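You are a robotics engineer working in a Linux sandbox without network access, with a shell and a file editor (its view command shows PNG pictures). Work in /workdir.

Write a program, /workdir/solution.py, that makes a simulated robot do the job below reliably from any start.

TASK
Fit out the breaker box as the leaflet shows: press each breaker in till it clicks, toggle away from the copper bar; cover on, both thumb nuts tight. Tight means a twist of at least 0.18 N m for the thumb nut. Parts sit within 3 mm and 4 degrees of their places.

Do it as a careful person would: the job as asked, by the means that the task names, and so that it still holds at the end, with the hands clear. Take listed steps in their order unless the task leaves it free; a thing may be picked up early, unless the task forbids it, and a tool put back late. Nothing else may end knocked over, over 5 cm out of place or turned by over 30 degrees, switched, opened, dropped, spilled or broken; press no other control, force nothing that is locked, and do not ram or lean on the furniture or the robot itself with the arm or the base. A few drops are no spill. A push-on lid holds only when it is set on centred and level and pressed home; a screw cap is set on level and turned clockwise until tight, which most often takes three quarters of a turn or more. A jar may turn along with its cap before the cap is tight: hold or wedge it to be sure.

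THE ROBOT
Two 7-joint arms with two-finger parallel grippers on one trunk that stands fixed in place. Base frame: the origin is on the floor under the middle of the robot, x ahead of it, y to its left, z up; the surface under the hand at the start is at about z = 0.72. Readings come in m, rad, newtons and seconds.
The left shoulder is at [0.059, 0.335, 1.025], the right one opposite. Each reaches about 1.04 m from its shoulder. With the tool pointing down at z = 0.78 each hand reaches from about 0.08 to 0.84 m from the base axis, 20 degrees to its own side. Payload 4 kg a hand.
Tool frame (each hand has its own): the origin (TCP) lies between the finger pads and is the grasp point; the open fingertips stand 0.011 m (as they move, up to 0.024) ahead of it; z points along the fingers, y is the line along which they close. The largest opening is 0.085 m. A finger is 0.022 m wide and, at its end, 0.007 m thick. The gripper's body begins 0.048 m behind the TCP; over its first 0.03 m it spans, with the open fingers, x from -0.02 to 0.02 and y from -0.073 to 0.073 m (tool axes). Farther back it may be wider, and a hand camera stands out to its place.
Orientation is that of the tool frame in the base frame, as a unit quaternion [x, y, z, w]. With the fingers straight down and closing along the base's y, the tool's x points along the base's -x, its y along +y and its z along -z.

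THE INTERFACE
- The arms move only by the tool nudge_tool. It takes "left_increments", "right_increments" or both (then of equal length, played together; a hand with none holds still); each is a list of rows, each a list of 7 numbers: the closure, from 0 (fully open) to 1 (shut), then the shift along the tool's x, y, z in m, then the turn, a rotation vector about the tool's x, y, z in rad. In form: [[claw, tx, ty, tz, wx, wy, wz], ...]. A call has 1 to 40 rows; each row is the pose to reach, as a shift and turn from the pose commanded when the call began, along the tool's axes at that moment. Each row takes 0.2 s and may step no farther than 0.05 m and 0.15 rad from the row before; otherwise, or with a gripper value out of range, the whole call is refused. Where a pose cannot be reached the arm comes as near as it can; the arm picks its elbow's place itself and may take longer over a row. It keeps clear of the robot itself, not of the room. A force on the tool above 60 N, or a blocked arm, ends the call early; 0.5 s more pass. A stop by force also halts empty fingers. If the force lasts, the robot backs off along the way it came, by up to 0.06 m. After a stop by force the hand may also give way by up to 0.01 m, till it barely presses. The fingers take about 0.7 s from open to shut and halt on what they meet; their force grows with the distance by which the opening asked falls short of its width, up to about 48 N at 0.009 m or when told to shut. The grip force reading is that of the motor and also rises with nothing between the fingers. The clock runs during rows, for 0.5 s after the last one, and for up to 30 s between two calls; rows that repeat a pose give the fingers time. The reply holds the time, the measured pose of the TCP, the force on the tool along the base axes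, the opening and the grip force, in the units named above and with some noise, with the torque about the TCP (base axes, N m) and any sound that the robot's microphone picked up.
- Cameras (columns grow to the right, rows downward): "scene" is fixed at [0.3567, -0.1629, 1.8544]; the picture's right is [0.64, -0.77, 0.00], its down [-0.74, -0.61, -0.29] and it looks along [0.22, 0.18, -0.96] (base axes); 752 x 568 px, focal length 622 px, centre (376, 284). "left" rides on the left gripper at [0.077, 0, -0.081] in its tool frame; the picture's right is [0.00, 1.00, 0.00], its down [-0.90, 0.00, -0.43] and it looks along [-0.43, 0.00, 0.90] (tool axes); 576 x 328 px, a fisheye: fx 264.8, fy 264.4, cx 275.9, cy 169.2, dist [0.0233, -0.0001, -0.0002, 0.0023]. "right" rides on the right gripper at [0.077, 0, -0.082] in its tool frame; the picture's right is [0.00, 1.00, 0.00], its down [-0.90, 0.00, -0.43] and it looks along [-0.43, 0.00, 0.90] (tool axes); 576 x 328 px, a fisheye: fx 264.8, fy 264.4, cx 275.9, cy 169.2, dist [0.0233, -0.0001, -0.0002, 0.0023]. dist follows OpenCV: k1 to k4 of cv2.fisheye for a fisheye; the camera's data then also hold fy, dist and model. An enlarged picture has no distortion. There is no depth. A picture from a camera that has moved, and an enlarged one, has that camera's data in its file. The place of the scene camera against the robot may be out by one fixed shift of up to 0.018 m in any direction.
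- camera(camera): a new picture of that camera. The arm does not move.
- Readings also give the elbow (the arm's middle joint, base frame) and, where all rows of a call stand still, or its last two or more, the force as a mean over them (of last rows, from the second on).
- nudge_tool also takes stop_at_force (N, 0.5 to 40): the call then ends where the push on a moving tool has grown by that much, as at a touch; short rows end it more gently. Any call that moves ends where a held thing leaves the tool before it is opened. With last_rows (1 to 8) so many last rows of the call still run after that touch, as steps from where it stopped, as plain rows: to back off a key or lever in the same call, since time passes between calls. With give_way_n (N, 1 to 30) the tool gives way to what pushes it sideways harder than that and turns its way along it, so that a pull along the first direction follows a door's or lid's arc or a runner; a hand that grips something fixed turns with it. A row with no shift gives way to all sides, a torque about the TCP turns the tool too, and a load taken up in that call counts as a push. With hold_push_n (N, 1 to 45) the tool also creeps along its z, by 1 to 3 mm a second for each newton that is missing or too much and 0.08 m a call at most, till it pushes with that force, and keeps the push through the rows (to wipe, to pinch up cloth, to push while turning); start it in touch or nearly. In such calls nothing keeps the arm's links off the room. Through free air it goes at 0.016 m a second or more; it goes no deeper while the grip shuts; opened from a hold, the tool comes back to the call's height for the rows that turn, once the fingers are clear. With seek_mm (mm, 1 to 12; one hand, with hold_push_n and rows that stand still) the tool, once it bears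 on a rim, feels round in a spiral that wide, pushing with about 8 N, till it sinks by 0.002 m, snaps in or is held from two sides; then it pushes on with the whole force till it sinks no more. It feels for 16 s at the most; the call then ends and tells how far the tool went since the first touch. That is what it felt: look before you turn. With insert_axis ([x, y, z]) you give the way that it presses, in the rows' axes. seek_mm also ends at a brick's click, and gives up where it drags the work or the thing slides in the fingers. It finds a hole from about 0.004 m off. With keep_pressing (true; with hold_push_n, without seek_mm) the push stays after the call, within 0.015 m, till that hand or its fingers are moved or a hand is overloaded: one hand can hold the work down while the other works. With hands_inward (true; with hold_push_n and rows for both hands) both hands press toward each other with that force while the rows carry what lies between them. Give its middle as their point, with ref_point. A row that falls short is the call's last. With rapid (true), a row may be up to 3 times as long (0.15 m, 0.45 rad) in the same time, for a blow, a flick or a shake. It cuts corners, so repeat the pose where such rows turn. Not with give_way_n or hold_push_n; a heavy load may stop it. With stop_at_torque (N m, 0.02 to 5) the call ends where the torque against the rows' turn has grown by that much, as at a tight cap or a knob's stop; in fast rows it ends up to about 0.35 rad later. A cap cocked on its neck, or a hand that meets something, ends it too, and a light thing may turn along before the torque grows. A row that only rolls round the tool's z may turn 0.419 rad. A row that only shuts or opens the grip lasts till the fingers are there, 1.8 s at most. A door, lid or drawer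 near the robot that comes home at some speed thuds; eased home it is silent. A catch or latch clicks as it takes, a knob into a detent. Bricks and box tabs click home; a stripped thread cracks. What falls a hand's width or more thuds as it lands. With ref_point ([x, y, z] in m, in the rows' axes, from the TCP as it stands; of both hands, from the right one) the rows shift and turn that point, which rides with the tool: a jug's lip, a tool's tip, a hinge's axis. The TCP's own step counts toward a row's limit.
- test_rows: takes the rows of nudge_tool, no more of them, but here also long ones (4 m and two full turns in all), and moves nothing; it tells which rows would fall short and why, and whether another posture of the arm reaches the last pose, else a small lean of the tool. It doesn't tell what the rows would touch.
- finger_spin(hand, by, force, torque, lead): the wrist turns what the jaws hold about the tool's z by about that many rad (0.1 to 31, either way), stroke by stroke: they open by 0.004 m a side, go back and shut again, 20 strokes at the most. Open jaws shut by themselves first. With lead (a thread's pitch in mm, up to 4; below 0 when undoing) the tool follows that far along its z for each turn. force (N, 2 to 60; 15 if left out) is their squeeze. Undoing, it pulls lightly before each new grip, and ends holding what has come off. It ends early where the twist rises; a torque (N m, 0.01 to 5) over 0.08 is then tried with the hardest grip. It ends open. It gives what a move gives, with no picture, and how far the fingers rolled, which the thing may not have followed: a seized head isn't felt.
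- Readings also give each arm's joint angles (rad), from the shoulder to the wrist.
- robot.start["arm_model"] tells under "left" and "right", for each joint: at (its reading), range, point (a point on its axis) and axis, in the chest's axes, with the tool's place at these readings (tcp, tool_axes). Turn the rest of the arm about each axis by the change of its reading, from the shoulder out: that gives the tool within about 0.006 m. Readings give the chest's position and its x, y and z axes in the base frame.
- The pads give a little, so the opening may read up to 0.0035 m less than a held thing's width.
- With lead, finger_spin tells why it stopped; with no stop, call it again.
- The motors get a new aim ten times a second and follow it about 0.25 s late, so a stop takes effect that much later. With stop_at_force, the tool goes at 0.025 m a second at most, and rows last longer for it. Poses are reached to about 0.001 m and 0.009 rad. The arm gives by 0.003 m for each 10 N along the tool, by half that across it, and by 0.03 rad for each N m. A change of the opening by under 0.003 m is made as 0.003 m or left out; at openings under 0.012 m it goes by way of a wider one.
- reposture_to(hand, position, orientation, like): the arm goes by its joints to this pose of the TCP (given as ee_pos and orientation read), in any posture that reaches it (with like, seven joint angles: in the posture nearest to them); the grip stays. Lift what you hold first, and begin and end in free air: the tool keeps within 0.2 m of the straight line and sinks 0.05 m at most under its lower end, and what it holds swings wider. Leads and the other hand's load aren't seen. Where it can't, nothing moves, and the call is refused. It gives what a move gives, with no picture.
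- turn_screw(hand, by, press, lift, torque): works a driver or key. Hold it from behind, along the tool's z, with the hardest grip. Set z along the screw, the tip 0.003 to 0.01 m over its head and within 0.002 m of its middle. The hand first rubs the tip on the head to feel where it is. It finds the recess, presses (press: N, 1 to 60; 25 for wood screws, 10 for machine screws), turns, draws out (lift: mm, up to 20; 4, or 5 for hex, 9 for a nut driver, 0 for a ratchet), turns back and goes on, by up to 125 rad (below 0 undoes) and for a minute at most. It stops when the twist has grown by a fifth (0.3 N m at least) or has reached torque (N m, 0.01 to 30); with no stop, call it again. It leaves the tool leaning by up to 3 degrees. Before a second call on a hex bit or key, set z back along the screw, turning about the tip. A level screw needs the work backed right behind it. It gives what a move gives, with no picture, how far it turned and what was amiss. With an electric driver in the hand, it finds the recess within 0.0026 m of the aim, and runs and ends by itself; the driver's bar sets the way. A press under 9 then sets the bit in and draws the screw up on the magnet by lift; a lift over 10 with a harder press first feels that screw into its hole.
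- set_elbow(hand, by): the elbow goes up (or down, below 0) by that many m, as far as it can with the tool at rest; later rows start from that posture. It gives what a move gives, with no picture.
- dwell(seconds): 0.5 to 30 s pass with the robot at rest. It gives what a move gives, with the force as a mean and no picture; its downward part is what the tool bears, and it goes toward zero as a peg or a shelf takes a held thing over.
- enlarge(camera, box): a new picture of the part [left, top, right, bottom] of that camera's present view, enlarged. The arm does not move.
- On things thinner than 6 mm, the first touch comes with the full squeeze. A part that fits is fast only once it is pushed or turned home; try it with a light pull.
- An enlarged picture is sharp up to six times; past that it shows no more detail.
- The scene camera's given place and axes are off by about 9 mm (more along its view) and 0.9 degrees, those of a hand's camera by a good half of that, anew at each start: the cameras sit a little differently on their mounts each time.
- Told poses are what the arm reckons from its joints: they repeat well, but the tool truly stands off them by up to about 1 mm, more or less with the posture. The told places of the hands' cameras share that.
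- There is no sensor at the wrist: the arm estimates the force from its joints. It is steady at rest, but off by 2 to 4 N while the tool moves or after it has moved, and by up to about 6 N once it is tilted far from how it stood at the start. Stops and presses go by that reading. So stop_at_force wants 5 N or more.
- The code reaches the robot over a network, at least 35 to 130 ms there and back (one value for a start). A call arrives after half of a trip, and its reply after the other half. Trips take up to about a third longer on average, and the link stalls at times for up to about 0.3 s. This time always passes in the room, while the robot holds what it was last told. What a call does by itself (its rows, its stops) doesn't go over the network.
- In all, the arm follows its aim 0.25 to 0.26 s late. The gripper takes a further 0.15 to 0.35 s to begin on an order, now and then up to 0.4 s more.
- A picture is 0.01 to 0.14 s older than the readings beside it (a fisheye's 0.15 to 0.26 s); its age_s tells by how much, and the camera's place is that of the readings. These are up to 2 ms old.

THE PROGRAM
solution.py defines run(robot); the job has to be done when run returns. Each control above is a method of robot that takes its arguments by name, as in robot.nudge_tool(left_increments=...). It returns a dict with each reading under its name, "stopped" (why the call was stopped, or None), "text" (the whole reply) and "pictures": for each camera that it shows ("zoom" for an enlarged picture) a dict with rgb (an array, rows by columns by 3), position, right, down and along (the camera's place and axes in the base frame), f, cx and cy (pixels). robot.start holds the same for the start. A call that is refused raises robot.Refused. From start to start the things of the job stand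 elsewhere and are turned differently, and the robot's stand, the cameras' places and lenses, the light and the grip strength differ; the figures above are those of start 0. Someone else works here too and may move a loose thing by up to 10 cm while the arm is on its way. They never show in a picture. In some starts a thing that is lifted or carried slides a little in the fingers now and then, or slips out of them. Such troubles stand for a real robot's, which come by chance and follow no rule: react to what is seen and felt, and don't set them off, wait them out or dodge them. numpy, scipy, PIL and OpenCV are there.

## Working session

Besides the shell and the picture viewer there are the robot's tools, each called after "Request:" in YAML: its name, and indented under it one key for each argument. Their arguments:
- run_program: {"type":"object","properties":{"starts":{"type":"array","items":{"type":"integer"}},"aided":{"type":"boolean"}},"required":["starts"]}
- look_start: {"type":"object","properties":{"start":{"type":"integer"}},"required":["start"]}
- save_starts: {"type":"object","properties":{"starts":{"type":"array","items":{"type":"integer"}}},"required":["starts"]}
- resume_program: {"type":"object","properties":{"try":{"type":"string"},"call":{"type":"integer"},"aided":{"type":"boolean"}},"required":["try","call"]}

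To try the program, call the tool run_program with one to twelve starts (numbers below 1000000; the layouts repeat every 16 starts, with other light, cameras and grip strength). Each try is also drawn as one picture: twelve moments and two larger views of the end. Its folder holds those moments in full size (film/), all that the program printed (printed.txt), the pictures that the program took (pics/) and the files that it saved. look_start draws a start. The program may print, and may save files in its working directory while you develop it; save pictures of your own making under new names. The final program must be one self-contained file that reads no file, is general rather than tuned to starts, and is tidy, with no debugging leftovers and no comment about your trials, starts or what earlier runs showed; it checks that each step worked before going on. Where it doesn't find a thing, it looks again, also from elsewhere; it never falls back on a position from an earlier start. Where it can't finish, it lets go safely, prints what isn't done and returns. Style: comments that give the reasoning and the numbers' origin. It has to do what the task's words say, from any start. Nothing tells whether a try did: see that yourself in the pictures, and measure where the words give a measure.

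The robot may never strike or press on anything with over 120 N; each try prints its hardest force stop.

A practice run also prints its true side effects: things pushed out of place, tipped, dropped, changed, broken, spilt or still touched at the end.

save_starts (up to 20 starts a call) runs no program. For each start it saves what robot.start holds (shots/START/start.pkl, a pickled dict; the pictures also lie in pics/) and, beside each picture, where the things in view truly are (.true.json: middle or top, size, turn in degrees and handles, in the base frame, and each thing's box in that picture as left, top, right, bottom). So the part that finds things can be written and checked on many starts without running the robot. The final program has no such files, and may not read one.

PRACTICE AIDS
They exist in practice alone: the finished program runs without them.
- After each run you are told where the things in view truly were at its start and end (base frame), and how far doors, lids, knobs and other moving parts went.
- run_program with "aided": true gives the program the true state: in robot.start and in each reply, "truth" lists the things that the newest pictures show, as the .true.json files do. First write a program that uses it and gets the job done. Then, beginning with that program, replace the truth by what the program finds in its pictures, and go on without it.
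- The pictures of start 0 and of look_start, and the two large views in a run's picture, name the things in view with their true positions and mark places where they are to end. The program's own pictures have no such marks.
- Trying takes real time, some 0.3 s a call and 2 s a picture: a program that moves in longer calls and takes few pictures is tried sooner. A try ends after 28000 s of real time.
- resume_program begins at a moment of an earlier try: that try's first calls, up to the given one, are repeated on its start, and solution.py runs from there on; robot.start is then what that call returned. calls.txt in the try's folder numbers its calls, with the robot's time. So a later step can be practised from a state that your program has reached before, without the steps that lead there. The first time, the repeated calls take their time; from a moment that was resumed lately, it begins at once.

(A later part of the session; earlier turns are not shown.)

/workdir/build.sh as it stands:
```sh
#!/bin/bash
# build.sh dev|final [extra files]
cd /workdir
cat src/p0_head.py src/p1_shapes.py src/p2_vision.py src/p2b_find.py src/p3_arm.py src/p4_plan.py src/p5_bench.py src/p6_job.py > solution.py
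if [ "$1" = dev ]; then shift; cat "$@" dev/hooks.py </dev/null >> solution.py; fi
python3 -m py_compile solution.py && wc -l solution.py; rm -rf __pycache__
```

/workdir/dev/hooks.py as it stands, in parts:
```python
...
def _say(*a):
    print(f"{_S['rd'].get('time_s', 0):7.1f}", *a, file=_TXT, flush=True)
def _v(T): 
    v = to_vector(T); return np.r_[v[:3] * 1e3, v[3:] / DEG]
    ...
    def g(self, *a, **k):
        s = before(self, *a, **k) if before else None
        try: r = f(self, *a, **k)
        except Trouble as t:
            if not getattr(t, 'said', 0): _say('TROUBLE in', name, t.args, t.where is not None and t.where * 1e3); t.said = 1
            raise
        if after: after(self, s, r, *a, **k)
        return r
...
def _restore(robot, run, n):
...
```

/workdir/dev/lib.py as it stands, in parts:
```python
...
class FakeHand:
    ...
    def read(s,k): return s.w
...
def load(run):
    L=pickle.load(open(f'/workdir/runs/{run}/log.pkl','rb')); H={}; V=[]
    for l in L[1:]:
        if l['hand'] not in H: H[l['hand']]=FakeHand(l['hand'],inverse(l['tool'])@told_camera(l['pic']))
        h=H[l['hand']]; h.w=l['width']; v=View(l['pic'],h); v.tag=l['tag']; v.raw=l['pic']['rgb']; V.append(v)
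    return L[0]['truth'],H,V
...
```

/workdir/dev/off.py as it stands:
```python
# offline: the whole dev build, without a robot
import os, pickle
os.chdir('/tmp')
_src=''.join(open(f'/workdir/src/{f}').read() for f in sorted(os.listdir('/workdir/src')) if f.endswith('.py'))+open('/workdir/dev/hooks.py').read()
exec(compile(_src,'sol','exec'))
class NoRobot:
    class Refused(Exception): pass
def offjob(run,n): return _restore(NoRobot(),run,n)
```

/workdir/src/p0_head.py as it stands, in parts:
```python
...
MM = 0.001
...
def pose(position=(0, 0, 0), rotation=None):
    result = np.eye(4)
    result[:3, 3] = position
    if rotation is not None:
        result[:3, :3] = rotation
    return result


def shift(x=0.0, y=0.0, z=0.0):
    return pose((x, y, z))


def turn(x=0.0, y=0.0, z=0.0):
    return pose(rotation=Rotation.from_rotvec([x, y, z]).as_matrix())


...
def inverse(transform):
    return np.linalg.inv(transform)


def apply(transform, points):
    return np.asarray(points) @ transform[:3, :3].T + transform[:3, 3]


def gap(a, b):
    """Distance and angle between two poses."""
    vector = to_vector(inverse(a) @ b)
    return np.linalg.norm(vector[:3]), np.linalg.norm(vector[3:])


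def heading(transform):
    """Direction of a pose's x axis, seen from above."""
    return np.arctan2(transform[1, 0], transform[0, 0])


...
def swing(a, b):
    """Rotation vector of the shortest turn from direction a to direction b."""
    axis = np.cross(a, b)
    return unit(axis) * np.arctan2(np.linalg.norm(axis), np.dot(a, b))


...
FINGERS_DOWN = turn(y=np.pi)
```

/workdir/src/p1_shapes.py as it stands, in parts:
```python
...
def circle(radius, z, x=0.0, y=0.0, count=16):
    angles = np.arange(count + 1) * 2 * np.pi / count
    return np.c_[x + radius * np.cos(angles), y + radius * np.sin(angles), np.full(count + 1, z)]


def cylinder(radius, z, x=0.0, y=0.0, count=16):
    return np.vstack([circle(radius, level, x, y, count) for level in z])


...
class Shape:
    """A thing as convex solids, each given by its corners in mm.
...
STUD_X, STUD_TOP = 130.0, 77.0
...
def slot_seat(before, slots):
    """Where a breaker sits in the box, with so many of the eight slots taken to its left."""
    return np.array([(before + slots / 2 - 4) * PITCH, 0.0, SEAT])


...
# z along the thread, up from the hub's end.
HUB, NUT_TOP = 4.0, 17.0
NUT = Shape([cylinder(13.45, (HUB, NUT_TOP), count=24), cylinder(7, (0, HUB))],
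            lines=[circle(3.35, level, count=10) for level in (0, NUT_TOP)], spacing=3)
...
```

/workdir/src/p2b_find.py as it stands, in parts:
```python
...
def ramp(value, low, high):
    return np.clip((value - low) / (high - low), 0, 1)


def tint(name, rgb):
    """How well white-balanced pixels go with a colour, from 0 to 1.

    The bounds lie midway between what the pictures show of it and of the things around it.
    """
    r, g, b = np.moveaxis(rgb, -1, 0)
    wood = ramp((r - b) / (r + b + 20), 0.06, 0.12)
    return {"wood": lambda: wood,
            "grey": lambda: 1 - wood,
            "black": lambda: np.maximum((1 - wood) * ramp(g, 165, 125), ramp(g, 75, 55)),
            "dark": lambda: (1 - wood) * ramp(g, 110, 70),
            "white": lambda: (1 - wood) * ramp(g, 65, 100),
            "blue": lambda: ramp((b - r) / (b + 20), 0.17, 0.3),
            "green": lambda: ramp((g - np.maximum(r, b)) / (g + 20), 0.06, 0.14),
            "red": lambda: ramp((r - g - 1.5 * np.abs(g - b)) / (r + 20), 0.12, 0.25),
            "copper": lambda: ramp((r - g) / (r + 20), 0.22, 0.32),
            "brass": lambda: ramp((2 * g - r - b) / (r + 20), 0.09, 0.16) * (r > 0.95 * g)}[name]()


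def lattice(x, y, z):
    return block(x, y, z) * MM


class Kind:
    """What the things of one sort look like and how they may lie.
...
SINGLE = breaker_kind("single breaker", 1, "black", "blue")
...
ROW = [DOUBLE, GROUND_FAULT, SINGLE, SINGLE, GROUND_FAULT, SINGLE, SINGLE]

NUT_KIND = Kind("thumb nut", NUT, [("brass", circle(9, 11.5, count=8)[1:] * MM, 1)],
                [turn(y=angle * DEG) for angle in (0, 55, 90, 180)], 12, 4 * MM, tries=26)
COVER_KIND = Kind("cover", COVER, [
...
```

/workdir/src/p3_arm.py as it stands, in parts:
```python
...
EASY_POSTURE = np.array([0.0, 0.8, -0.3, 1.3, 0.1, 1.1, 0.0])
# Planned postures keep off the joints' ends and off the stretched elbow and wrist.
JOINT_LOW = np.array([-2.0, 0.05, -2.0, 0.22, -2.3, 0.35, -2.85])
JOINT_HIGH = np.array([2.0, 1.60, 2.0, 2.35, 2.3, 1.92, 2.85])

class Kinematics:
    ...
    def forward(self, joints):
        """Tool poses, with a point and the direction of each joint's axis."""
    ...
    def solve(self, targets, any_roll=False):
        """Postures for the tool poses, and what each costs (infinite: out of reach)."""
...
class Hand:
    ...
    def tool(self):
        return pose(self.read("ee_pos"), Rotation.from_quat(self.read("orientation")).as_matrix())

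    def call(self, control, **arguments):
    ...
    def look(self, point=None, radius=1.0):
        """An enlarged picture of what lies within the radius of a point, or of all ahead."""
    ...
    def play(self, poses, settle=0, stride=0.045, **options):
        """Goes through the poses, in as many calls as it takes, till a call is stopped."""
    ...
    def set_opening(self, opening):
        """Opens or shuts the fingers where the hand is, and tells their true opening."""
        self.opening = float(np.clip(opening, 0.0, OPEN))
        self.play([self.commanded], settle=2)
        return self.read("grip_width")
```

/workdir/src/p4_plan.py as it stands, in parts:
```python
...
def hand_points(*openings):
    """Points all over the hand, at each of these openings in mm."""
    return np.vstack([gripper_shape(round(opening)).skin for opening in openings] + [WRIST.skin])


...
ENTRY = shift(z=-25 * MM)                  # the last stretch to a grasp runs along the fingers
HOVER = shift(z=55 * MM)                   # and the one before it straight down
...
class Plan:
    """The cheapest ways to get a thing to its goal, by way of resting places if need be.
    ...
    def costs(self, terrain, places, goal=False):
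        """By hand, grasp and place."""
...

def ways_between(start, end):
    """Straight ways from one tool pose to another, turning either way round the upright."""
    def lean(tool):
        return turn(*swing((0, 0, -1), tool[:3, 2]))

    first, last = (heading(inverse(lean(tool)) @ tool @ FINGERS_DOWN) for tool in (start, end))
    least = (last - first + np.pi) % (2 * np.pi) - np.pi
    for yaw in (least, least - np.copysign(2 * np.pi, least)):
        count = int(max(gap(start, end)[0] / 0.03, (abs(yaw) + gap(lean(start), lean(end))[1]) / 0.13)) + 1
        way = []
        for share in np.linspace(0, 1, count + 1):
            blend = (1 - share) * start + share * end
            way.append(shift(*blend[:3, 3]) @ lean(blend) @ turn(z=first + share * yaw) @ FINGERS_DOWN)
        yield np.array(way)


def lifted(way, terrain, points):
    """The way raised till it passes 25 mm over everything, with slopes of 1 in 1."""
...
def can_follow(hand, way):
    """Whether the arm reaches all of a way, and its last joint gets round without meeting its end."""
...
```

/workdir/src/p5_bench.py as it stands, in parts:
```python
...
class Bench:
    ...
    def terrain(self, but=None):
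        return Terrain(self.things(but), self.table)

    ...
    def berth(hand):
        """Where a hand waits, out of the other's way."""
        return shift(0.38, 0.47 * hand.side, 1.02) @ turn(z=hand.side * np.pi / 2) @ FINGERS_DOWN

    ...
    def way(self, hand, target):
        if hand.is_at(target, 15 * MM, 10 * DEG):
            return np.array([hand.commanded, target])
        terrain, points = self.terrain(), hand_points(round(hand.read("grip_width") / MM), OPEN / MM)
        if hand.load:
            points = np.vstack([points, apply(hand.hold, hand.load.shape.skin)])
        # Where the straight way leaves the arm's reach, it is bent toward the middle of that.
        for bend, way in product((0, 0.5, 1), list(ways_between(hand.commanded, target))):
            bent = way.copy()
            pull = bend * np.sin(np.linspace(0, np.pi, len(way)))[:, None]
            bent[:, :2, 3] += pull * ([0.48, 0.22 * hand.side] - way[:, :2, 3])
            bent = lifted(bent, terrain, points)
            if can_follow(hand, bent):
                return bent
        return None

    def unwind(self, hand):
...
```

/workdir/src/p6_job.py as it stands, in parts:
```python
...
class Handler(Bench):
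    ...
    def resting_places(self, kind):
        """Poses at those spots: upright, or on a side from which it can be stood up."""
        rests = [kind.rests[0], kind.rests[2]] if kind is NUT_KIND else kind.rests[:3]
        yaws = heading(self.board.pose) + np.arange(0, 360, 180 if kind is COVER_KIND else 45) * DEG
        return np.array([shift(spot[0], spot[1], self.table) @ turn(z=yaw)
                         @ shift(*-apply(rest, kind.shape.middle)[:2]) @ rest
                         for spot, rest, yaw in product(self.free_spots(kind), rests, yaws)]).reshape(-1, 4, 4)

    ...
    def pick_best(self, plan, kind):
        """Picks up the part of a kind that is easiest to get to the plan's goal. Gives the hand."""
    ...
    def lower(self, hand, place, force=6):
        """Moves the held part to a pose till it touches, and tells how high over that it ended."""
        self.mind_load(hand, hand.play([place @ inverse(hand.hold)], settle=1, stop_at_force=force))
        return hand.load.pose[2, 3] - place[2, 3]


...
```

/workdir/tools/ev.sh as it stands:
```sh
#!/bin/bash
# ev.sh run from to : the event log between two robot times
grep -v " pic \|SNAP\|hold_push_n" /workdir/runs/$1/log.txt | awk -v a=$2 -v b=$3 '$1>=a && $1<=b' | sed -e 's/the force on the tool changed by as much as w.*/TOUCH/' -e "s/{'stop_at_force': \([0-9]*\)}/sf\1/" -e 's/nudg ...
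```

View /tmp/m.png

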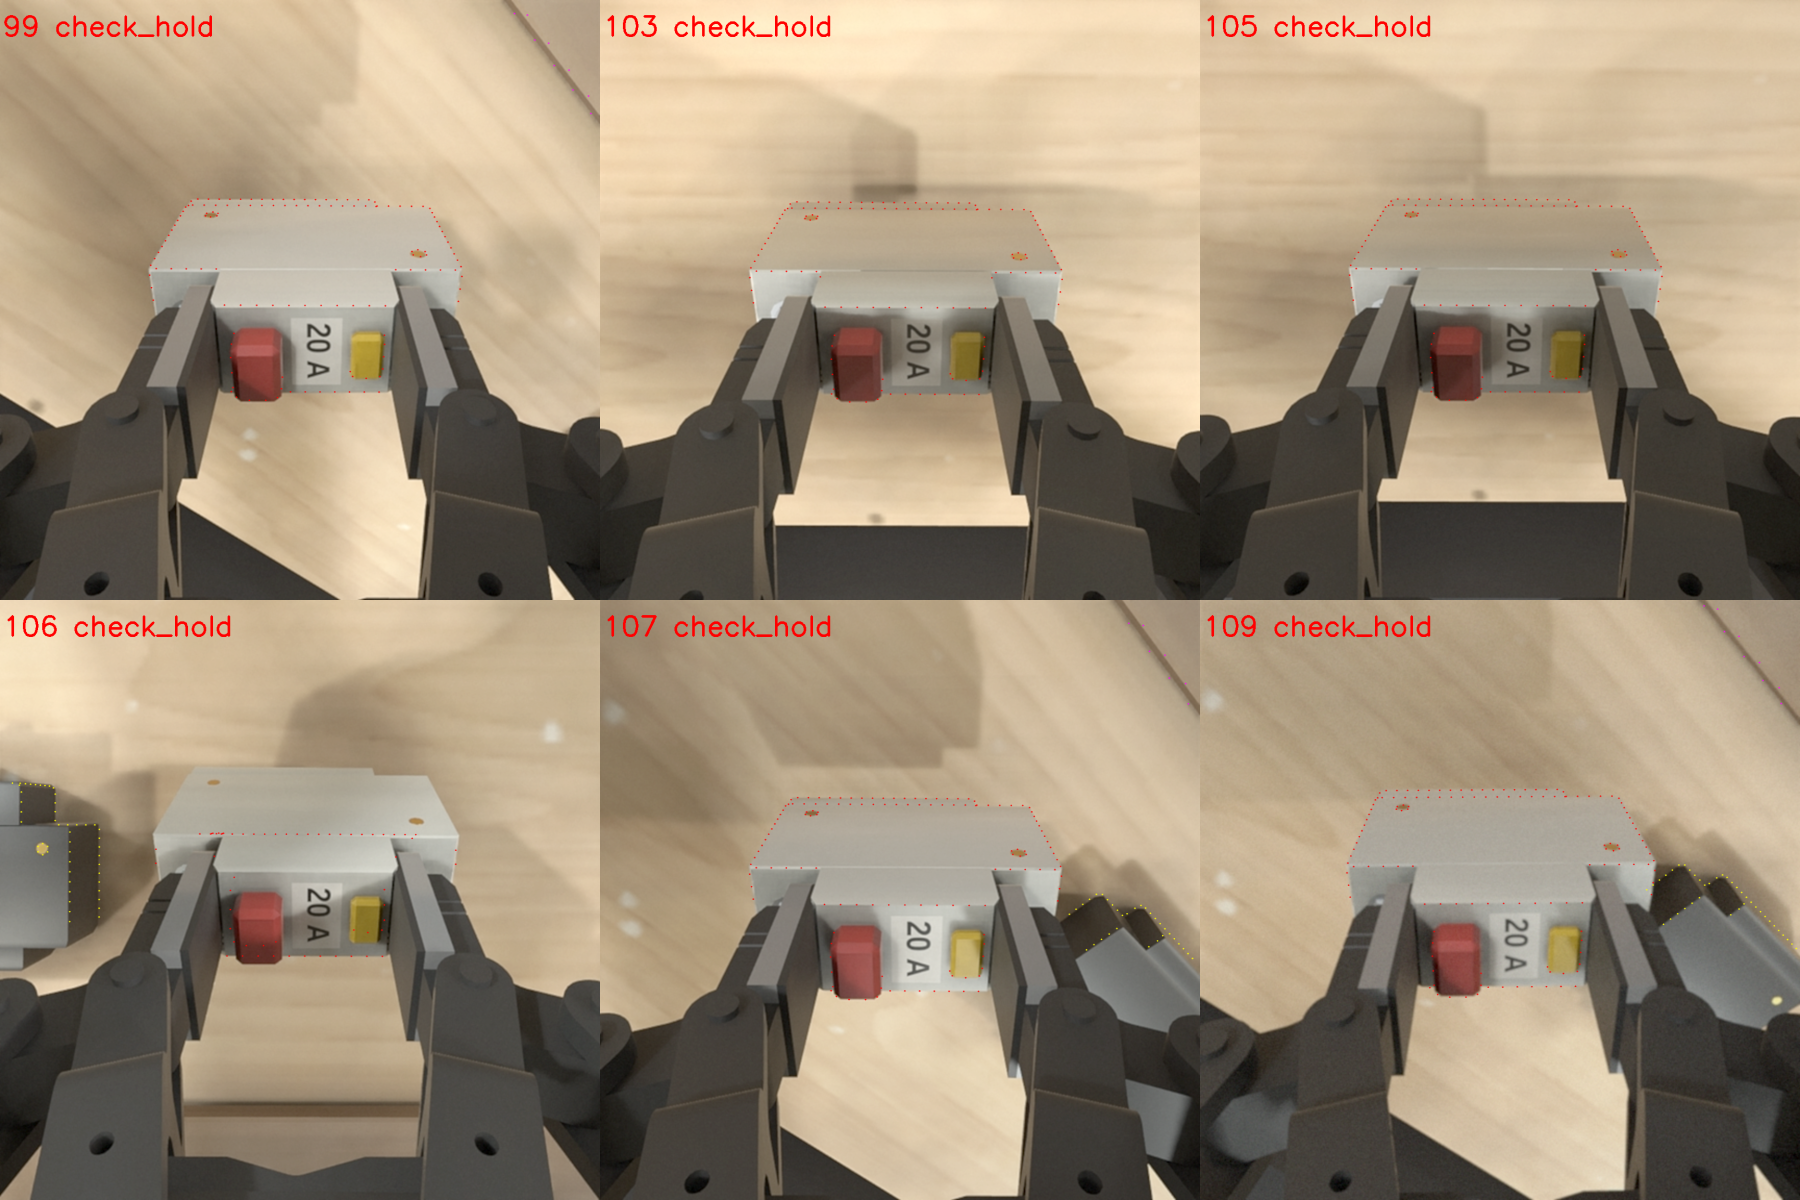

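```bash
cd /workdir; python3 - <<'EOF'
import re
def sub(f,a,b,n=1):
    s=open(f).read(); assert s.count(a)>=1,(f,a); open(f,'w').write(s.replace(a,b) if n==0 else s.replace(a,b,n))
sub('src/p1_shapes.py','''HUB, NUT_TOP = 4.0, 17.0
NUT = Shape([cylinder(13.45, (HUB, NUT_TOP), count=24), cylinder(7, (0, HUB))],''','''HUB, NUT_TOP = 6.0, 17.0
NUT = Shape([cylinder(13.3, (HUB, NUT_TOP), count=24), cylinder(7, (0, HUB))],''')
sub('src/p2b_find.py','''    wood = ramp((r - b) / (r + b + 20), 0.06, 0.12)
''','''    wood = ramp((r - b) / (r + b + 20), 0.06, 0.12)
    brass = ramp((g - b) / (g + b + 20), 0.18, 0.26) * (r > 0.95 * g)
''')
sub('src/p2b_find.py','''            "brass": lambda: ramp((2 * g - r - b) / (r + 20), 0.09, 0.16) * (r > 0.95 * g)}[name]()''',
'''            "brass": lambda: brass,
            "no brass": lambda: 1 - brass}[name]()''')
sub('src/p2b_find.py','''NUT_KIND = Kind("thumb nut", NUT, [("brass", circle(9, 11.5, count=8)[1:] * MM, 1)],
''','''NUT_KIND = Kind("thumb nut", NUT, [("brass", circle(9, 11.5, count=8)[1:] * MM, 2),
                                   ("no brass", lattice((-15, 15), (-15, 15), (-4, 26)), 1)],
''')
sub('src/p4_plan.py','''def ways_between(start, end):
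    """Straight ways from one tool pose to another, turning either way round the upright."""
    def lean(tool):
        return turn(*swing((0, 0, -1), tool[:3, 2]))

    first, last = (heading(inverse(lean(tool)) @ tool @ FINGERS_DOWN) for tool in (start, end))
    least = (last - first + np.pi) % (2 * np.pi) - np.pi
    for yaw in (least, least - np.copysign(2 * np.pi, least)):
        count = int(max(gap(start, end)[0] / 0.03, (abs(yaw) + gap(lean(start), lean(end))[1]) / 0.13)) + 1
        way = []
        for share in np.linspace(0, 1, count + 1):
            blend = (1 - share) * start + share * end
            way.append(shift(*blend[:3, 3]) @ lean(blend) @ turn(z=first + share * yaw) @ FINGERS_DOWN)
        yield np.array(way)
''','''def ways_to(hand, end):
    """Ways from the hand's pose to another, the plainest first."""
    def lean(tool):
        return turn(*swing((0, 0, -1), tool[:3, 2]))

    start = hand.commanded
    first, last = (heading(inverse(lean(tool)) @ tool @ FINGERS_DOWN) for tool in (start, end))
    least = (last - first + np.pi) % (2 * np.pi) - np.pi
    # Straight or bent toward the middle of the arm's reach, and either way round the upright.
    for bend, yaw in product((0, 0.5, 1), (least, least - np.copysign(2 * np.pi, least))):
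        count = int(max(gap(start, end)[0] / 0.03, (abs(yaw) + gap(lean(start), lean(end))[1]) / 0.13)) + 1
        way = []
        for share in np.linspace(0, 1, count + 1):
            blend = (1 - share) * start + share * end
            blend[:2, 3] += bend * np.sin(np.pi * share) * ([0.48, 0.22 * hand.side] - blend[:2, 3])
            way.append(shift(*blend[:3, 3]) @ lean(blend) @ turn(z=first + share * yaw) @ FINGERS_DOWN)
        yield np.array(way)
    # Where all of these would stretch the wrist, the way of joints that turn evenly doesn't.
    first, last = hand.kinematics.solve([start, end], any_roll=True)[0]
    first[6] += 2 * np.pi * np.round((hand.read("joint angles")[6] - first[6]) / (2 * np.pi))
    yield hand.kinematics.forward(np.linspace(first, last, int(np.abs(last - first).max() / 0.08) + 6))[0]
''')
sub('src/p5_bench.py','''        # Where the straight way leaves the arm's reach, it is bent toward the middle of that.
        for bend, way in product((0, 0.5, 1), list(ways_between(hand.commanded, target))):
            bent = way.copy()
            pull = bend * np.sin(np.linspace(0, np.pi, len(way)))[:, None]
            bent[:, :2, 3] += pull * ([0.48, 0.22 * hand.side] - way[:, :2, 3])
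            bent = lifted(bent, terrain, points)
            if can_follow(hand, bent):
                return bent
        return None
''','''        ways = (lifted(way, terrain, points) for way in ways_to(hand, target))
        return next((way for way in ways if can_follow(hand, way)), None)
''')
EOF
cat > /tmp/t20.py <<'EOF'
exec(open('/workdir/dev/off.py').read())
np.set_printoptions(precision=2)
rng=np.random.default_rng(0)
for run,n in (('011_start19',432),('011_start29',205)):
    job=offjob(run,n); kind=job.wanted[0]
    seat=shift(*slot_seat(sum(job.widths),kind.slots)*MM); goal=job.box.pose@seat
    plan=Plan(job.hands,job.terrain(),kind,goal,job.resting_places(kind))
    got=[]
    job.pick=lambda h,t,g: got.append((h,t,g))
    job.pick_best(plan,kind); h,t,g=got[0]
    target=HOVER@t.pose@g.tool@ENTRY
    w=job.way(h,target); print(run,None if w is None else len(w))
    # all feasible grasp hovers
    T=[]
    for t in job.loose:
        if t.kind in ROW:
            pl=Plan(job.hands,job.terrain(),t.kind,goal,job.resting_places(t.kind)[:2])
            c=pl.costs(job.terrain(t),t.pose[None])[0,:,0]; T+=[HOVER@t.pose@pl.grasps[k].tool@ENTRY for k in np.flatnonzero(np.isfinite(c))]
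    P=job.resting_places(kind); c=plan.costs(job.terrain(),P)[0]; R=[HOVER@P[p]@plan.grasps[g].tool for g,p in zip(*np.nonzero(np.isfinite(c)))]
    R=[r for r in R if np.isfinite(h.kinematics.solve([r])[1][0])][::5]
    home=h.commanded.copy(); q0=list(h.read('joint angles')); print(len(T),len(R))
    def setat(p): h.commanded=p; j=h.kinematics.solve([p])[0][0]; h.readings['left_joint angles']=j; h.readings['left_ee_pos']=p[:3,3]; h.readings['left_orientation']=Rotation.from_matrix(p[:3,:3]).as_quat()
    setat(home); print('home->grasp',np.mean([job.way(h,x) is not None for x in T]),'home->rest',np.mean([job.way(h,x) is not None for x in R[:60]]))
    ok=[]
    for k in range(80):
        a,b=T[rng.integers(len(T))],R[rng.integers(len(R))]; setat(a); ok.append(job.way(h,b) is not None)
    print('grasp->rest',np.mean(ok))
EOF
python3 /tmp/t20.py
```

```text
011_start19 None
21 180
home->grasp 0.9047619047619048 home->rest 0.9833333333333333
grasp->rest 0.9125
011_start29 None
42 202
home->grasp 0.9285714285714286 home->rest 1.0
grasp->rest 0.9375
```

```bash
cd /workdir; cat > /tmp/t24.py <<'EOF'
exec(open('/workdir/dev/off.py').read())
np.set_printoptions(precision=2)
for run,n in (('011_start19',432),('011_start29',205)):
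    job=offjob(run,n); kind=job.wanted[0]
    seat=shift(*slot_seat(sum(job.widths),kind.slots)*MM); goal=job.box.pose@seat
    plan=Plan(job.hands,job.terrain(),kind,goal,job.resting_places(kind))
    got=[]
    job.pick=lambda h,t,g: got.append((h,t,g))
    job.pick_best(plan,kind); h,t,g=got[0]
    target=HOVER@t.pose@g.tool@ENTRY
    terrain,points=job.terrain(),hand_points(85)
    way=list(ways_to(h,target))[-1]
    w=lifted(way,terrain,points); j,c=h.kinematics.solve(w,any_roll=True)
    print(np.c_[way[:,2,3],w[:,:3,3],w[:,:3,2],j,c][::2])
EOF
python3 /tmp/t24.py; grep -rn "test_rows" runs/*/calls.txt | head -3; ls runs/011_start19/pics | head -3; python3 - <<'EOF'
import pickle
D=pickle.load(open('/workdir/runs/011_start19/snaps.pkl','rb'))['start']
print(D['arm_model']['left']['range'])
EOF
```

```text
[[ 1.05  0.45  0.3   1.05  0.   -0.   -1.   -0.13  0.22 -0.26  1.61  0.05  1.32  1.44  0.54]
 [ 1.03  0.44  0.27  1.04 -0.03 -0.13 -0.99 -0.16  0.24 -0.28  1.63 -0.07  1.3   1.28  0.5 ]
 [ 1.01  0.44  0.23  1.02 -0.05 -0.24 -0.97 -0.19  0.27 -0.31  1.68 -0.18  1.24  1.12  0.45]
 [ 1.    0.44  0.21  1.01 -0.06 -0.35 -0.94 -0.22  0.3  -0.34  1.73 -0.29  1.17  0.96  0.4 ]
 [ 0.99  0.44  0.18  0.99 -0.05 -0.44 -0.89 -0.25  0.33 -0.37  1.78 -0.39  1.1   0.8   0.36]
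 [ 0.98  0.45  0.16  0.99 -0.03 -0.52 -0.85 -0.28  0.36 -0.4   1.82 -0.49  1.02  0.63  0.32]
 [ 0.97  0.45  0.14  0.98  0.01 -0.59 -0.81 -0.32  0.39 -0.44  1.87 -0.59  0.94  0.46  0.29]
 [ 0.96  0.47  0.13  0.97  0.06 -0.64 -0.77 -0.35  0.42 -0.48  1.91 -0.68  0.85  0.29  0.26]
 [ 0.95  0.48  0.13  0.96  0.12 -0.66 -0.74 -0.39  0.45 -0.52  1.96 -0.77  0.74  0.12  0.28]
 [ 0.94  0.49  0.13  0.95  0.19 -0.67 -0.72 -0.45  0.49 -0.59  2.   -0.85  0.63 -0.06  0.65]
 [ 0.93  0.5   0.13  0.94  0.25 -0.66 -0.71 -0.61  0.59 -0.83  2.04 -0.74  0.42 -0.4   1.21]
 [ 0.91  0.52  0.15  0.92  0.32 -0.62 -0.71 -0.59  0.6  -0.79  2.09 -0.92  0.35 -0.47   inf]
 [ 0.89  0.52  0.16  0.9   0.38 -0.57 -0.73 -0.44  0.54 -0.55  2.14 -1.34  0.36 -0.35  1.71]
 [ 0.87  0.53  0.19  0.88  0.43 -0.5  -0.75 -0.15  0.49 -0.14  2.2  -1.62  0.48 -0.37  1.67]
 [ 0.85  0.52  0.22  0.86  0.46 -0.42 -0.78  0.01  0.5   0.08  2.25 -1.79  0.51 -0.5   1.83]
 [ 0.83  0.52  0.25  0.84  0.47 -0.33 -0.82  0.15  0.53  0.28  2.3  -1.91  0.53 -0.66  2.03]]
[[ 1.05  0.45  0.3   1.05  0.    0.   -1.   -0.13  0.22 -0.26  1.61  0.06  1.32  1.43  0.54]
 [ 1.02  0.45  0.28  1.04 -0.06 -0.13 -0.99 -0.18  0.26 -0.27  1.61 -0.07  1.33  1.52  0.45]
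 [ 1.    0.45  0.26  1.01 -0.09 -0.27 -0.96 -0.25  0.32 -0.28  1.64 -0.19  1.29  1.6   0.34]
 [ 0.99  0.45  0.24  1.   -0.11 -0.4  -0.91 -0.31  0.38 -0.31  1.68 -0.31  1.24  1.67  0.24]
 [ 0.98  0.46  0.23  0.98 -0.09 -0.52 -0.85 -0.38  0.44 -0.34  1.71 -0.43  1.19  1.75  0.13]
 [ 0.97  0.48  0.22  0.97 -0.05 -0.62 -0.78 -0.45  0.5  -0.37  1.74 -0.54  1.14  1.82  0.13]
 [ 0.96  0.49  0.22  0.96  0.01 -0.7  -0.71 -0.52  0.56 -0.4   1.76 -0.64  1.08  1.89  0.17]
 [ 0.95  0.52  0.22  0.95  0.09 -0.76 -0.64 -0.58  0.62 -0.44  1.79 -0.75  1.02  1.97  0.2 ]
 [ 0.94  0.54  0.23  0.94  0.19 -0.79 -0.58 -0.65  0.68 -0.46  1.82 -0.86  0.95  2.05  0.25]
 [ 0.92  0.56  0.25  0.93  0.3  -0.79 -0.53 -0.71  0.74 -0.48  1.85 -0.97  0.88  2.13  0.31]
 [ 0.91  0.58  0.28  0.92  0.4  -0.77 -0.5  -0.77  0.8  -0.5   1.88 -1.1   0.81  2.23  0.37]
 [ 0.89  0.6   0.31  0.9   0.51 -0.72 -0.48 -0.89  0.88 -0.61  1.9  -1.16  0.66  2.3   0.63]
 [ 0.86  0.61  0.34  0.87  0.6  -0.65 -0.47 -1.1   1.08 -0.91  1.93 -1.01  0.35  2.22   inf]
 [ 0.83  0.61  0.38  0.85  0.67 -0.56 -0.49 -0.71  0.88 -0.19  1.97 -1.65  0.86  2.61  0.99]]
runs/005_start12/calls.txt:2:2 3.3 s test_rows
000_left.json
000_left.png
000_right.json
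[[-3.05433, 3.05433], [-2.19911, 2.19911], [-3.05433, 3.05433], [0.03491, 2.53073], [-3.05433, 3.05433], [-2.04204, 2.04204], [-3.05433, 3.05433]]
```

```bash
cd /workdir; cat > /tmp/t20.py <<'EOF'
exec(open('/workdir/dev/off.py').read())
np.set_printoptions(precision=2)
_w=ways_to
for lim,arc in ((2.3,1),(1.7,1),(1.5,1),(1.5,0),(1.3,0)):
  JOINT_HIGH[4]=lim; JOINT_LOW[4]=-lim; rng=np.random.default_rng(0)
  ways_to=(lambda h,e: list(_w(h,e))) if arc else (lambda h,e: list(_w(h,e))[:-1])
  for run,n in (('011_start19',176),('011_start29',205)):
    D=pickle.load(open(f'/workdir/runs/{run}/snaps.pkl','rb')); n=min(k for k in D if k!='start')
    job=offjob(run,n); kind=SINGLE; h=job.hands[0]
    seat=shift(*slot_seat(sum(job.widths),kind.slots)*MM); goal=job.box.pose@seat
    plan=Plan(job.hands,job.terrain(),kind,goal,job.resting_places(kind))
    T=[];best=[]
    for t in job.loose:
        if t.kind in ROW:
            pl=Plan(job.hands,job.terrain(),t.kind,goal,job.resting_places(t.kind))
            c=pl.costs(job.terrain(t),t.pose[None])[:,:,0]; best.append((c+pl.onward).min()); c=c[0]; T+=[HOVER@t.pose@pl.grasps[k].tool@ENTRY for k in np.flatnonzero(np.isfinite(c))]
    P=job.resting_places(kind); c=plan.costs(job.terrain(),P)[0]; R=[HOVER@P[p]@plan.grasps[g].tool for g,p in zip(*np.nonzero(np.isfinite(c)))]
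    R=[r for r in R[::5] if np.isfinite(h.kinematics.solve([r])[1][0])]
    home=pose((.45,.3,1.05),job.berth(h)[:3,:3])
    def setat(p): h.commanded=p; j=h.kinematics.solve([p])[0][0]; h.readings['left_joint angles']=j; h.readings['left_ee_pos']=p[:3,3]; h.readings['left_orientation']=Rotation.from_matrix(p[:3,:3]).as_quat()
    setat(home); o=[np.mean([job.way(h,x) is not None for x in T]),np.mean([job.way(h,x) is not None for x in R[::3]])]
    ok=[]
    for k in range(50):
        a,b=T[rng.integers(len(T))],R[rng.integers(len(R))]; setat(a); ok.append(job.way(h,b) is not None)
    print(lim,arc,run,len(T),len(R),np.array(o+[np.mean(ok)]),np.array(best),flush=True)
EOF
python3 /tmp/t20.py
```

```text
2.3 1 011_start19 75 209 [0.97 0.99 0.9 ] [ 9.49 10.89  9.24  6.    9.    9.24  8.48]
2.3 1 011_start29 70 183 [0.97 0.98 0.94] [5.39 9.62 9.54 6.23 8.04 9.23 9.43]
1.7 1 011_start19 73 194 [1. 1. 1.] [ 9.49 10.89  9.24  6.    9.    9.77  8.48]
1.7 1 011_start29 59 170 [0.98 1.   1.  ] [5.39 9.62 9.54 8.46 9.02 9.23 9.43]
1.5 1 011_start19 71 194 [1. 1. 1.] [ 9.49 10.89  9.24  6.    9.    9.77  8.48]
1.5 1 011_start29 56 168 [1. 1. 1.] [5.39 9.62 9.54 9.15 9.02 9.23 9.43]
1.5 0 011_start19 71 194 [1. 1. 1.] [ 9.49 10.89  9.24  6.    9.    9.77  8.48]
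1.5 0 011_start29 56 168 [1. 1. 1.] [5.39 9.62 9.54 9.15 9.02 9.23 9.43]
1.3 0 011_start19 71 193 [1. 1. 1.] [ 9.49 10.89  9.24  6.07  9.    9.77  8.48]
1.3 0 011_start29 54 168 [1.   1.   0.96] [5.39 9.62 9.54 9.15 9.02 9.31 9.55]
```

```bash
cd /workdir; python3 - <<'EOF'
def sub(f,a,b,n=1):
    s=open(f).read(); assert s.count(a)>=1,(f,a); open(f,'w').write(s.replace(a,b) if n==0 else s.replace(a,b,n))
sub('src/p4_plan.py','''    # Where all of these would stretch the wrist, the way of joints that turn evenly doesn't.
    first, last = hand.kinematics.solve([start, end], any_roll=True)[0]
    first[6] += 2 * np.pi * np.round((hand.read("joint angles")[6] - first[6]) / (2 * np.pi))
    yield hand.kinematics.forward(np.linspace(first, last, int(np.abs(last - first).max() / 0.08) + 6))[0]
''','')
sub('src/p3_arm.py','''# Planned postures keep off the joints' ends and off the stretched elbow and wrist.
JOINT_LOW = np.array([-2.0, 0.05, -2.0, 0.22, -2.3, 0.35, -2.85])
JOINT_HIGH = np.array([2.0, 1.60, 2.0, 2.35, 2.3, 1.92, 2.85])''','''# Planned postures keep off the joints' ends, and off the stretched elbow and wrist. Nor do
# they bend the wrist upward, as the way there leads through the stretched one.
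JOINT_LOW = np.array([-2.0, 0.05, -2.0, 0.22, -1.5, 0.35, -2.85])
JOINT_HIGH = np.array([2.0, 1.60, 2.0, 2.35, 1.5, 1.92, 2.85])''')
EOF
cat > /tmp/sub.py <<'EOF'
def sub(f,a,b,n=1):
    f='/workdir/'+f; s=open(f).read(); assert s.count(a)>=1,(f,a); open(f,'w').write(s.replace(a,b) if n==0 else s.replace(a,b,n))
EOF
tools/ev.sh 011_start17 870 1500 190 | grep -v "STOCK \[" ; grep SNAP runs/011_start17/log.txt | tail -9
```

```text
 875.7 hold True 0.88 0.88 1 [ 0.4 -0.1 -1. -0.1 -0.2 0. ]
 877.9 #405 r sf6 p [394.5 89.7 795.5] F [ 3.2 -0.6 -1.5] w 39.9 row 2  TOUCH
 877.9 lower -> 3.1 in box [ -18.7 -210.7 -10.4 -0.3 -0.3 45.4]
 881.3 PICK right single [384.8 99.5 757.1] tilt 0 width 40 final True fwd [ 0. 0. -1.] tooltilt 0
 885.9 confirm single True 0.9 2 [0.9, 0.9] [-0.3 -0.1 1.2 -0. -0. -0.3]
 890.5 #411 r sf8 p [384.3 99.3 795.5] F [ 0.7 0.4 -1.7] w 54.1 
 894.5 #413 r sf20 p [383.9 99. 830.9] F [ 1.3 0.1 -2.9] w 39.9 
 894.5 hold True 0.97 0.97 1 [ 0.5 0. -0.7 0.1 0.1 0.2]
 898.7 hold True 0.81 0.81 1 [ 0.5 0.1 -0.7 0.2 0.2 0.3]
 898.7 box True 0.92 0.92 5 [-1.1 1.2 -0. 0.1]
 902.6 #418 r sf8 p [594.5 -12.1 834.9] F [-0.6 1. -1. ] w 39.9 
 902.6 lower -> -0.2 in box [91.8 -0.7 28.6 0.1 0.1 0. ]
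 902.6 hold True 0.89 0.89 1 [ 0.4 0.1 -0.7 0.2 0.3 0.4]
 902.6 box True 0.92 0.92 5 [1.5 0.6 0. 0.2]
 903.9 #420 r sf10 p [595.4 -9.7 828. ] F [-0.4 2. -1.8] w 39.9 
 903.9 lower -> -1.2 in box [88.1 -1.5 21.6 -0.6 0. -0.2]
 905.2 #421 r sf6 p [596. -9.6 820.9] F [0.4 1.3 1.6] w 39.9 
 905.2 lower -> 2.7 in box [88. -0.5 14.5 -0.2 0. -0.2]
 915.6 PUT_COVER_ON 105.9
 918.8 box True 0.91 0.91 5 [-0.1 -1.2 0. -0.1]
 918.8 PICK right cover [ 594.7 -259.8 753.5] tilt 0 width 12 final True fwd [ 0. 0. -1.] tooltilt 0
 922.5 confirm cover True 0.85 2 [0.85, 0.85] [ 1.1 0.9 0.6 -0. -0. -0.1]
 927.2 #433 r sf8 p [ 542.8 -260.6 770. ] F [-0.2 -0.2 -3.3] w 31.6 
 931.0 #435 r sf20 p [ 542.6 -260.8 805.2] F [ 0.9 0.7 -6.9] w 12.1 
 931.0 hold True 0.81 0.81 1 [-0.2 0.2 -0.2 0.2 0.3 0.2]
 936.8 hold True 0.99 0.99 1 [-0.2 0.1 -0.2 0.1 0.4 0.2]
 936.8 box True 0.94 0.94 5 [-0. 0.6 0. -0. ]
 938.6 #441 r sf10 p [543.8 80.1 843.6] F [ 1.5 1.4 -4.7] w 12.1 
 938.6 lower -> 0.1 in box [-0.8 0. 81.7 0.1 -0.1 0.1]
 940.1 #442 r sf6 p [544.2 79.4 828. ] F [ 2.3 1. -0.6] w 12.1 
 940.1 lower -> 2.0 in box [-0.1 0.4 66.1 0.1 -0.1 0.1]
 944.3 box False 0.22 0.28 225 [ 0. 0. 0. -0.]
 944.3 SEATED cover 0.98 [ 0. 0.3 -0.4 -0.2 -0.4 -0.1]
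 944.3 SCREW_NUT_ON 121.6
 944.3 PICK right thumb nut [ 764.8 -210.8 740.8] tilt 0 width 26 final False fwd [ 0.2 0.3 -0.9] tooltilt 20
 970.6 confirm thumb nut True 0.97 40 [0.97, 0.97] [ 0.2 0.4 0. 0. -0. -0.9]
 975.9 #451 r sf8 p [ 761.7 -215.8 762.8] F [ 1.1 -0.8 -3.1] w 39.6 
 979.7 #453 r sf20 p [ 761.7 -215.5 797.7] F [ 1. 0.7 -3.2] w 26.4 
 979.7 hold True 0.98 0.98 1 [ 0.3 -0. 0.4 0. -0.7 0. ]
 979.7 SET_ASIDE 124.4
 985.7 hold True 1.0 1.0 1 [ 0.2 -0. 0.6 -0. -0.9 0. ]
 987.8 #457 r sf6 p [ 391.3 -138.8 750.9] F [ 1.1 0.1 -1.1] w 26.4 row 2  TOUCH
 987.8 lower -> 1.5 in box [ 220.7 -210.5 -12. 0.1 0.3 -134.8]
 991.0 PICK left thumb nut [ 384.2 -140.5 728.4] tilt 0 width 26 final True fwd [ 0. 0. -1.] tooltilt 0
 1003.2 confirm thumb nut True 0.96 34 [0.96, 0.96] [-0.4 0.6 0.6 -0. -0. -0.1]
 1008.0 #465 l sf8 p [ 384.7 -140.4 752. ] F [-0.7 1.1 0.6] w 40.5 
 1012.4 TROUBLE in pick ('the grip on the thumb nut is 0 mm wide',) [ 384. -141.2 729. ]
 1012.4 FREE_HANDS 127.2
 1018.9 #469 l sf20 p [ 384.9 -139.1 919.8] F [ 0.4 2. -0.3] w 39.9 
 1018.9 TAKE_STOCK 127.2
 1024.1 box False 0 0 0 [ 0. 0. 0. -0.]
 1024.1 confirm thumb nut False 0.0 2 [0.0, 0.0] [-0. -0. 0. -0. -0. -0.]
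 1024.1 confirm thumb nut True 0.98 34 [0.98, 0.99] [-0.3 -0. -0. -0.2 1. 0. ]
 1024.1 SCREW_NUT_ON 128.6
 1024.1 PICK left thumb nut [ 330.3 -108.7 728.8] tilt 0 width 26 final True fwd [ 0. 0. -1.] tooltilt 0
 1034.2 confirm thumb nut True 0.96 34 [0.97, 0.95] [ 0.9 -0.1 0.2 -0. 0. -0.1]
 1039.0 #478 l sf8 p [ 331.8 -109.3 752.1] F [-0.2 2.1 2. ] w 40.5 
 1042.8 #480 l sf20 p [ 332.1 -108.8 787.7] F [ 1. -0.1 0.5] w 26.9 
 1042.8 hold True 1.0 1.0 1 [ 0.8 -0. 0.2 0. -1.4 -0. ]
 1052.7 hold True 0.99 0.99 1 [ 0.7 -0. 0.3 0. -1.9 -0. ]
 1052.7 box True 0.83 0.83 5 [ 1.7 -1.5 0. -0.2]
 1054.5 #486 l sf10 p [595.2 207.4 846.8] F [ 0.7 2. -0.3] w 26.9 
 1054.5 lower -> -0.2 in box [-130.9 -0.2 82.8 0.3 0.1 0.3]
 1055.8 #487 l sf6 p [595.5 206.7 839.6] F [ 0.1 2.1 -0.3] w 26.9 row 2  TOUCH
 1055.8 lower -> 3.6 in box [-130.2 0.1 75.6 0.3 0.1 0.3]
 1121.8 #488 finger l {'by': 31, 'lead': 1.0, 'torque': 0.35} p [595.4 208.4 836.7] F [-0.7 1. -0.1] w 40.5 {'fingers rolled': 17.802, 'strokes': 6} 
 1181.4 #489 finger l {'by': 31, 'lead': 1.0, 'torque': 0.35} p [595.8 208.3 834.6] F [0.8 0.1 1.9] w 39.3 {'fingers rolled': 12.566, 'strokes': 5} 
 1232.2 #490 finger l {'by': 31, 'lead': 1.0, 'torque': 0.35} p [595.4 208.2 834.3] F [0.9 1.4 1.3] w 39.3 {'fingers rolled': 7.418, 'strokes': 5} the twist at the wrist rose to the torque a
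 1235.2 box True 0.9 0.9 5 [-1.4 -0.3 -0. 0. ]
 1235.2 SEATED thumb nut 0.95 [ 0.6 -0.2 1.3 -0.8 1.6 0. ]
 1235.2 SCREW_NUT_ON 132.0
 1235.2 PICK left thumb nut [732.9 -71.9 741.4] tilt 0 width 26 final False fwd [ 0.3 -0. -0.9] tooltilt 20
 1240.8 confirm thumb nut True 0.97 34 [0.98, 0.97] [ 0. -0.7 -0.7 0. 0. -0. ]
 1246.1 #497 l sf8 p [725.8 -70.9 762.5] F [-0.2 0.1 0.7] w 40.5 
 1250.1 #499 l sf20 p [725.3 -71.1 798.3] F [ 0.6 -0.2 0.9] w 26.4 
 1250.1 hold True 0.99 0.99 1 [ 1.3 -0. -0.1 0. -0.6 0. ]
 1250.1 SET_ASIDE 134.5
 1258.9 hold True 0.98 0.98 1 [ 1.6 -0.1 -0.2 0. -1. 0. ]
 1261.0 #505 l sf6 p [392.9 -80.8 751.5] F [1.6 1.7 1.2] w 26.4 row 2  TOUCH
 1261.0 lower -> 3.6 in box [ 161.3 -208.6 -9.9 0.3 -0.1 -89.9]
 1264.4 PICK left thumb nut [384.3 -80.5 728.4] tilt 0 width 26 final True fwd [ 0. 0. -1.] tooltilt 0
 1273.6 confirm thumb nut True 0.97 45 [0.97, 0.97] [ 0.6 1.9 0.5 -0. -0. 0.5]
 1278.9 #512 l sf8 p [383.1 -80.9 752.2] F [-1. 0.9 1.4] w 39.6 
 1282.9 #514 l sf20 p [383.2 -80.8 787.3] F [-0.6 0.2 -0.3] w 26.4 
 1282.9 hold True 1.0 1.0 1 [ 0.7 -0. 0.4 -0. -1.3 -0. ]
 1286.7 hold True 0.95 0.95 1 [ 0.6 -0. 0.6 0. -1.4 -0. ]
 1286.7 box True 0.64 0.83 5 [ 0.8 2.7 0. -0.5]
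 1288.5 #518 l sf10 p [594.6 -51.8 846.4] F [1.2 0.6 0.6] w 26.4 
 1288.5 lower -> -0.8 in box [129.1 0.1 82.2 0.1 -0.2 0. ]
 1289.8 #519 l sf6 p [595.1 -51.3 839.6] F [0. 4.1 5.3] w 26.4 
 1289.8 lower -> 3.4 in box [128.6 0.5 75.4 -0.1 -0.2 0.1]
 1355.5 #520 finger l {'by': 31, 'lead': 1.0, 'torque': 0.35} p [595.3 -49.6 835.9] F [1. 1.2 2.5] w 40.5 {'fingers rolled': 17.802, 'strokes': 6} 
 1415.3 #521 finger l {'by': 31, 'lead': 1.0, 'torque': 0.35} p [595.5 -49.7 833.7] F [-0.4 1.7 3.3] w 39.3 {'fingers rolled': 12.566, 'strokes': 5} 
 1467.1 #522 finger l {'by': 31, 'lead': 1.0, 'torque': 0.35} p [595.2 -49.2 832.6] F [-1.3 0.6 1.5] w 39.3 {'fingers rolled': 7.418, 'strokes': 5} the twist at the wrist rose to the torque 
 1470.1 box True 0.85 0.85 5 [-1.1 -1.1 0. 0.2]
 1470.1 SEATED thumb nut 0.92 [-1.3 0.2 1.3 -0.8 1.6 0. ]
 1476.6 END cpu 137.576184194
  813.9 SNAP 378 single breaker
  898.7 SNAP 417 fetched
  915.6 SNAP 426 cover
  936.8 SNAP 440 fetched
  944.3 SNAP 445 thumb nut
 1024.1 SNAP 473 thumb nut
 1052.7 SNAP 485 fetched
 1235.2 SNAP 493 thumb nut
 1286.7 SNAP 517 fetched
```

```bash
cd /workdir; cat > /tmp/x1.py <<'EOF'
def _test(robot):
    job = _restore(robot, '011_start17', 485); hand = job.hands[0]
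    seat = shift(-STUD_X * MM, 0, STUD_TOP * MM); goal = job.box.pose @ seat
    def st(tag): _say(tag, 'nut', _v(inverse(goal) @ hand.tool @ hand.hold)[:3], 'F', np.array(hand.read('wrist_force')), 'T', np.array(hand.read('torque')) * 100)
    hand.look(apply(goal, (0, 0, 0)), 0.04)
    for dx, dy in ((4, 0), (3, 0), (2, 0), (1.2, 0), (-1.2, 0), (-2, 0), (-3, 0), (0, 3), (0, 2), (0, -2), (0, -3), (0, 0)):
        g = goal @ shift(dx * MM, dy * MM)
        job.lower(hand, shift(z=6 * MM) @ g, 10); hand.play([hand.commanded], settle=2); st(f'over {dx} {dy}')
        job.lower(hand, shift(z=-6 * MM) @ g); st('  touch')
        hand.play([hand.commanded], settle=7, hold_push_n=6); st('  push')
        if (dx, dy) != (0, 0):
            hand.commanded = hand.tool
            hand.play([shift(z=8 * MM) @ hand.commanded], settle=1, stop_at_force=8); st('  up')
    hand.look(apply(goal, (0, 0, 0)), 0.04)
    _say(hand.read('joint angles'))
    for k in range(3):
        r = hand.call('finger_spin', hand='left', by=2, lead=1.0, torque=0.35); _say(r['text'][:400].replace('\n', ' | ')); st('spun')
        hand.commanded = hand.tool; hand.set_opening(0); z = hand.commanded
        hand.play([shift(z=4 * MM) @ z], settle=1, stop_at_force=6); st('pull'); hand.play([z], settle=1, stop_at_force=8); st('back')
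    for k in range(5):
        r = hand.call('finger_spin', hand='left', by=31, lead=1.0, torque=0.25); _say(r['text'][:300].replace('\n', ' | ')); st('spun')
        if r['stopped']: break
    for tq in (0.25, 0.35, 0.45, 0.6, 0.8, 1.2):
        r = hand.call('finger_spin', hand='left', by=3, lead=1.0, torque=tq); _say(r['text'][:300].replace('\n', ' | ')); st(f'spun {tq}')
        hand.look(apply(goal, (0, 0, 0)), 0.03)
EOF
./build.sh dev /tmp/x1.py; sed -n 484,487p runs/011_start17/calls.txt
```

```text
1831 solution.py
484 1052.7 s nudge_tool
485 1052.8 s enlarge
486 1054.5 s nudge_tool
487 1055.8 s nudge_tool
```

Request:
resume_program:
  try: "011_start17"
  call: 485
  aided: true

```text
start 17: the program crashed; ended at 1119 s after 50 calls; force stops 0; side effects: none; picture: runs/012_start17/film.png
truly, at the start (base frame, m): breaker cover middle [0.595, -0.26, 0.753], turned -90.0 degrees; double breaker middle [0.829, 0.3, 0.751], turned -5.0 degrees; ground-fault breaker middle [0.541, 0.533, 0.742], turned 90.0 degrees; single breaker middle [0.741, 0.49, 0.744], turned 162.0 degrees; single breaker middle [0.744, 0.289, 0.744], turned 122.0 degrees; ground-fault breaker middle [0.684, 0.404, 0.744], turned 92.0 degrees; single breaker middle [0.648, 0.327, 0.744], turned 128.0 degrees; single breaker middle [0.459, 0.257, 0.74], turned -180.0 degrees; thumb nut middle [0.734, -0.071, 0.74], turned -94.0 degrees; thumb nut middle [0.765, -0.21, 0.74], turned 83.0 degrees; breaker box middle [0.595, 0.08, 0.771], turned -90.0 degrees; breaker box kit board middle [0.64, 0.04, 0.73], turned -90.0 degrees
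truly, at the end (base frame, m): breaker cover middle [0.596, 0.08, 0.811], turned -90.0 degrees; double breaker middle [0.597, 0.157, 0.782], turned -90.0 degrees; ground-fault breaker middle [0.596, 0.043, 0.782], turned -90.0 degrees; single breaker middle [0.596, 0.017, 0.782], turned -91.0 degrees; single breaker middle [0.596, 0.068, 0.782], turned -91.0 degrees; ground-fault breaker middle [0.596, 0.119, 0.782], turned -90.0 degrees; single breaker middle [0.596, 0.094, 0.782], turned -90.0 degrees; single breaker middle [0.596, -0.008, 0.782], turned -90.0 degrees; thumb nut middle [0.734, -0.071, 0.74], turned -94.0 degrees; thumb nut middle [0.621, 0.206, 0.815], turned 82.0 degrees; breaker box middle [0.596, 0.081, 0.771], turned -90.0 degrees; breaker box kit board middle [0.64, 0.04, 0.73], turned -90.0 degrees; breaker box leaflet middle [0.902, 0.04, 0.853], turned -90.0 degrees
Traceback (most recent call last):
  File "solution.py", line 1828, in run
    try: globals().get('_test', _run)(robot)
         ~~~~~~~~~~~~~~~~~~~~~~~~~~~~^^^^^^^
  File "solution.py", line 1719, in _test
    job.lower(hand, shift(z=-6 * MM) @ g); st('  touch')
    ~~~~~~~~~^^^^^^^^^^^^^^^^^^^^^^^^^^^^
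  File "solution.py", line 1771, in g
    try: r = f(self, *a, **k)
             ~^^^^^^^^^^^^^^^
  File "solution.py", line 1590, in lower
    self.mind_load(hand, hand.play([place @ inverse(hand.hold)], settle=1, stop_at_force=force))
    ~~~~~~~~~~~~~~^^^^^^^^^^^^^^^^^^^^^^^^^^^^^^^^^^^^^^^^^^^^^^^^^^^^^^^^^^^^^^^^^^^^^^^^^^^^^^
  File "solution.py", line 1771, in g
    try: r = f(self, *a, **k)
             ~^^^^^^^^^^^^^^^
  File "solution.py", line 1163, in mind_load
    raise Trouble(f"the {thing.kind.name} slipped in the {hand.name} hand", thing.middle)
<run_path>.Trouble: the thumb nut slipped in the left hand
```

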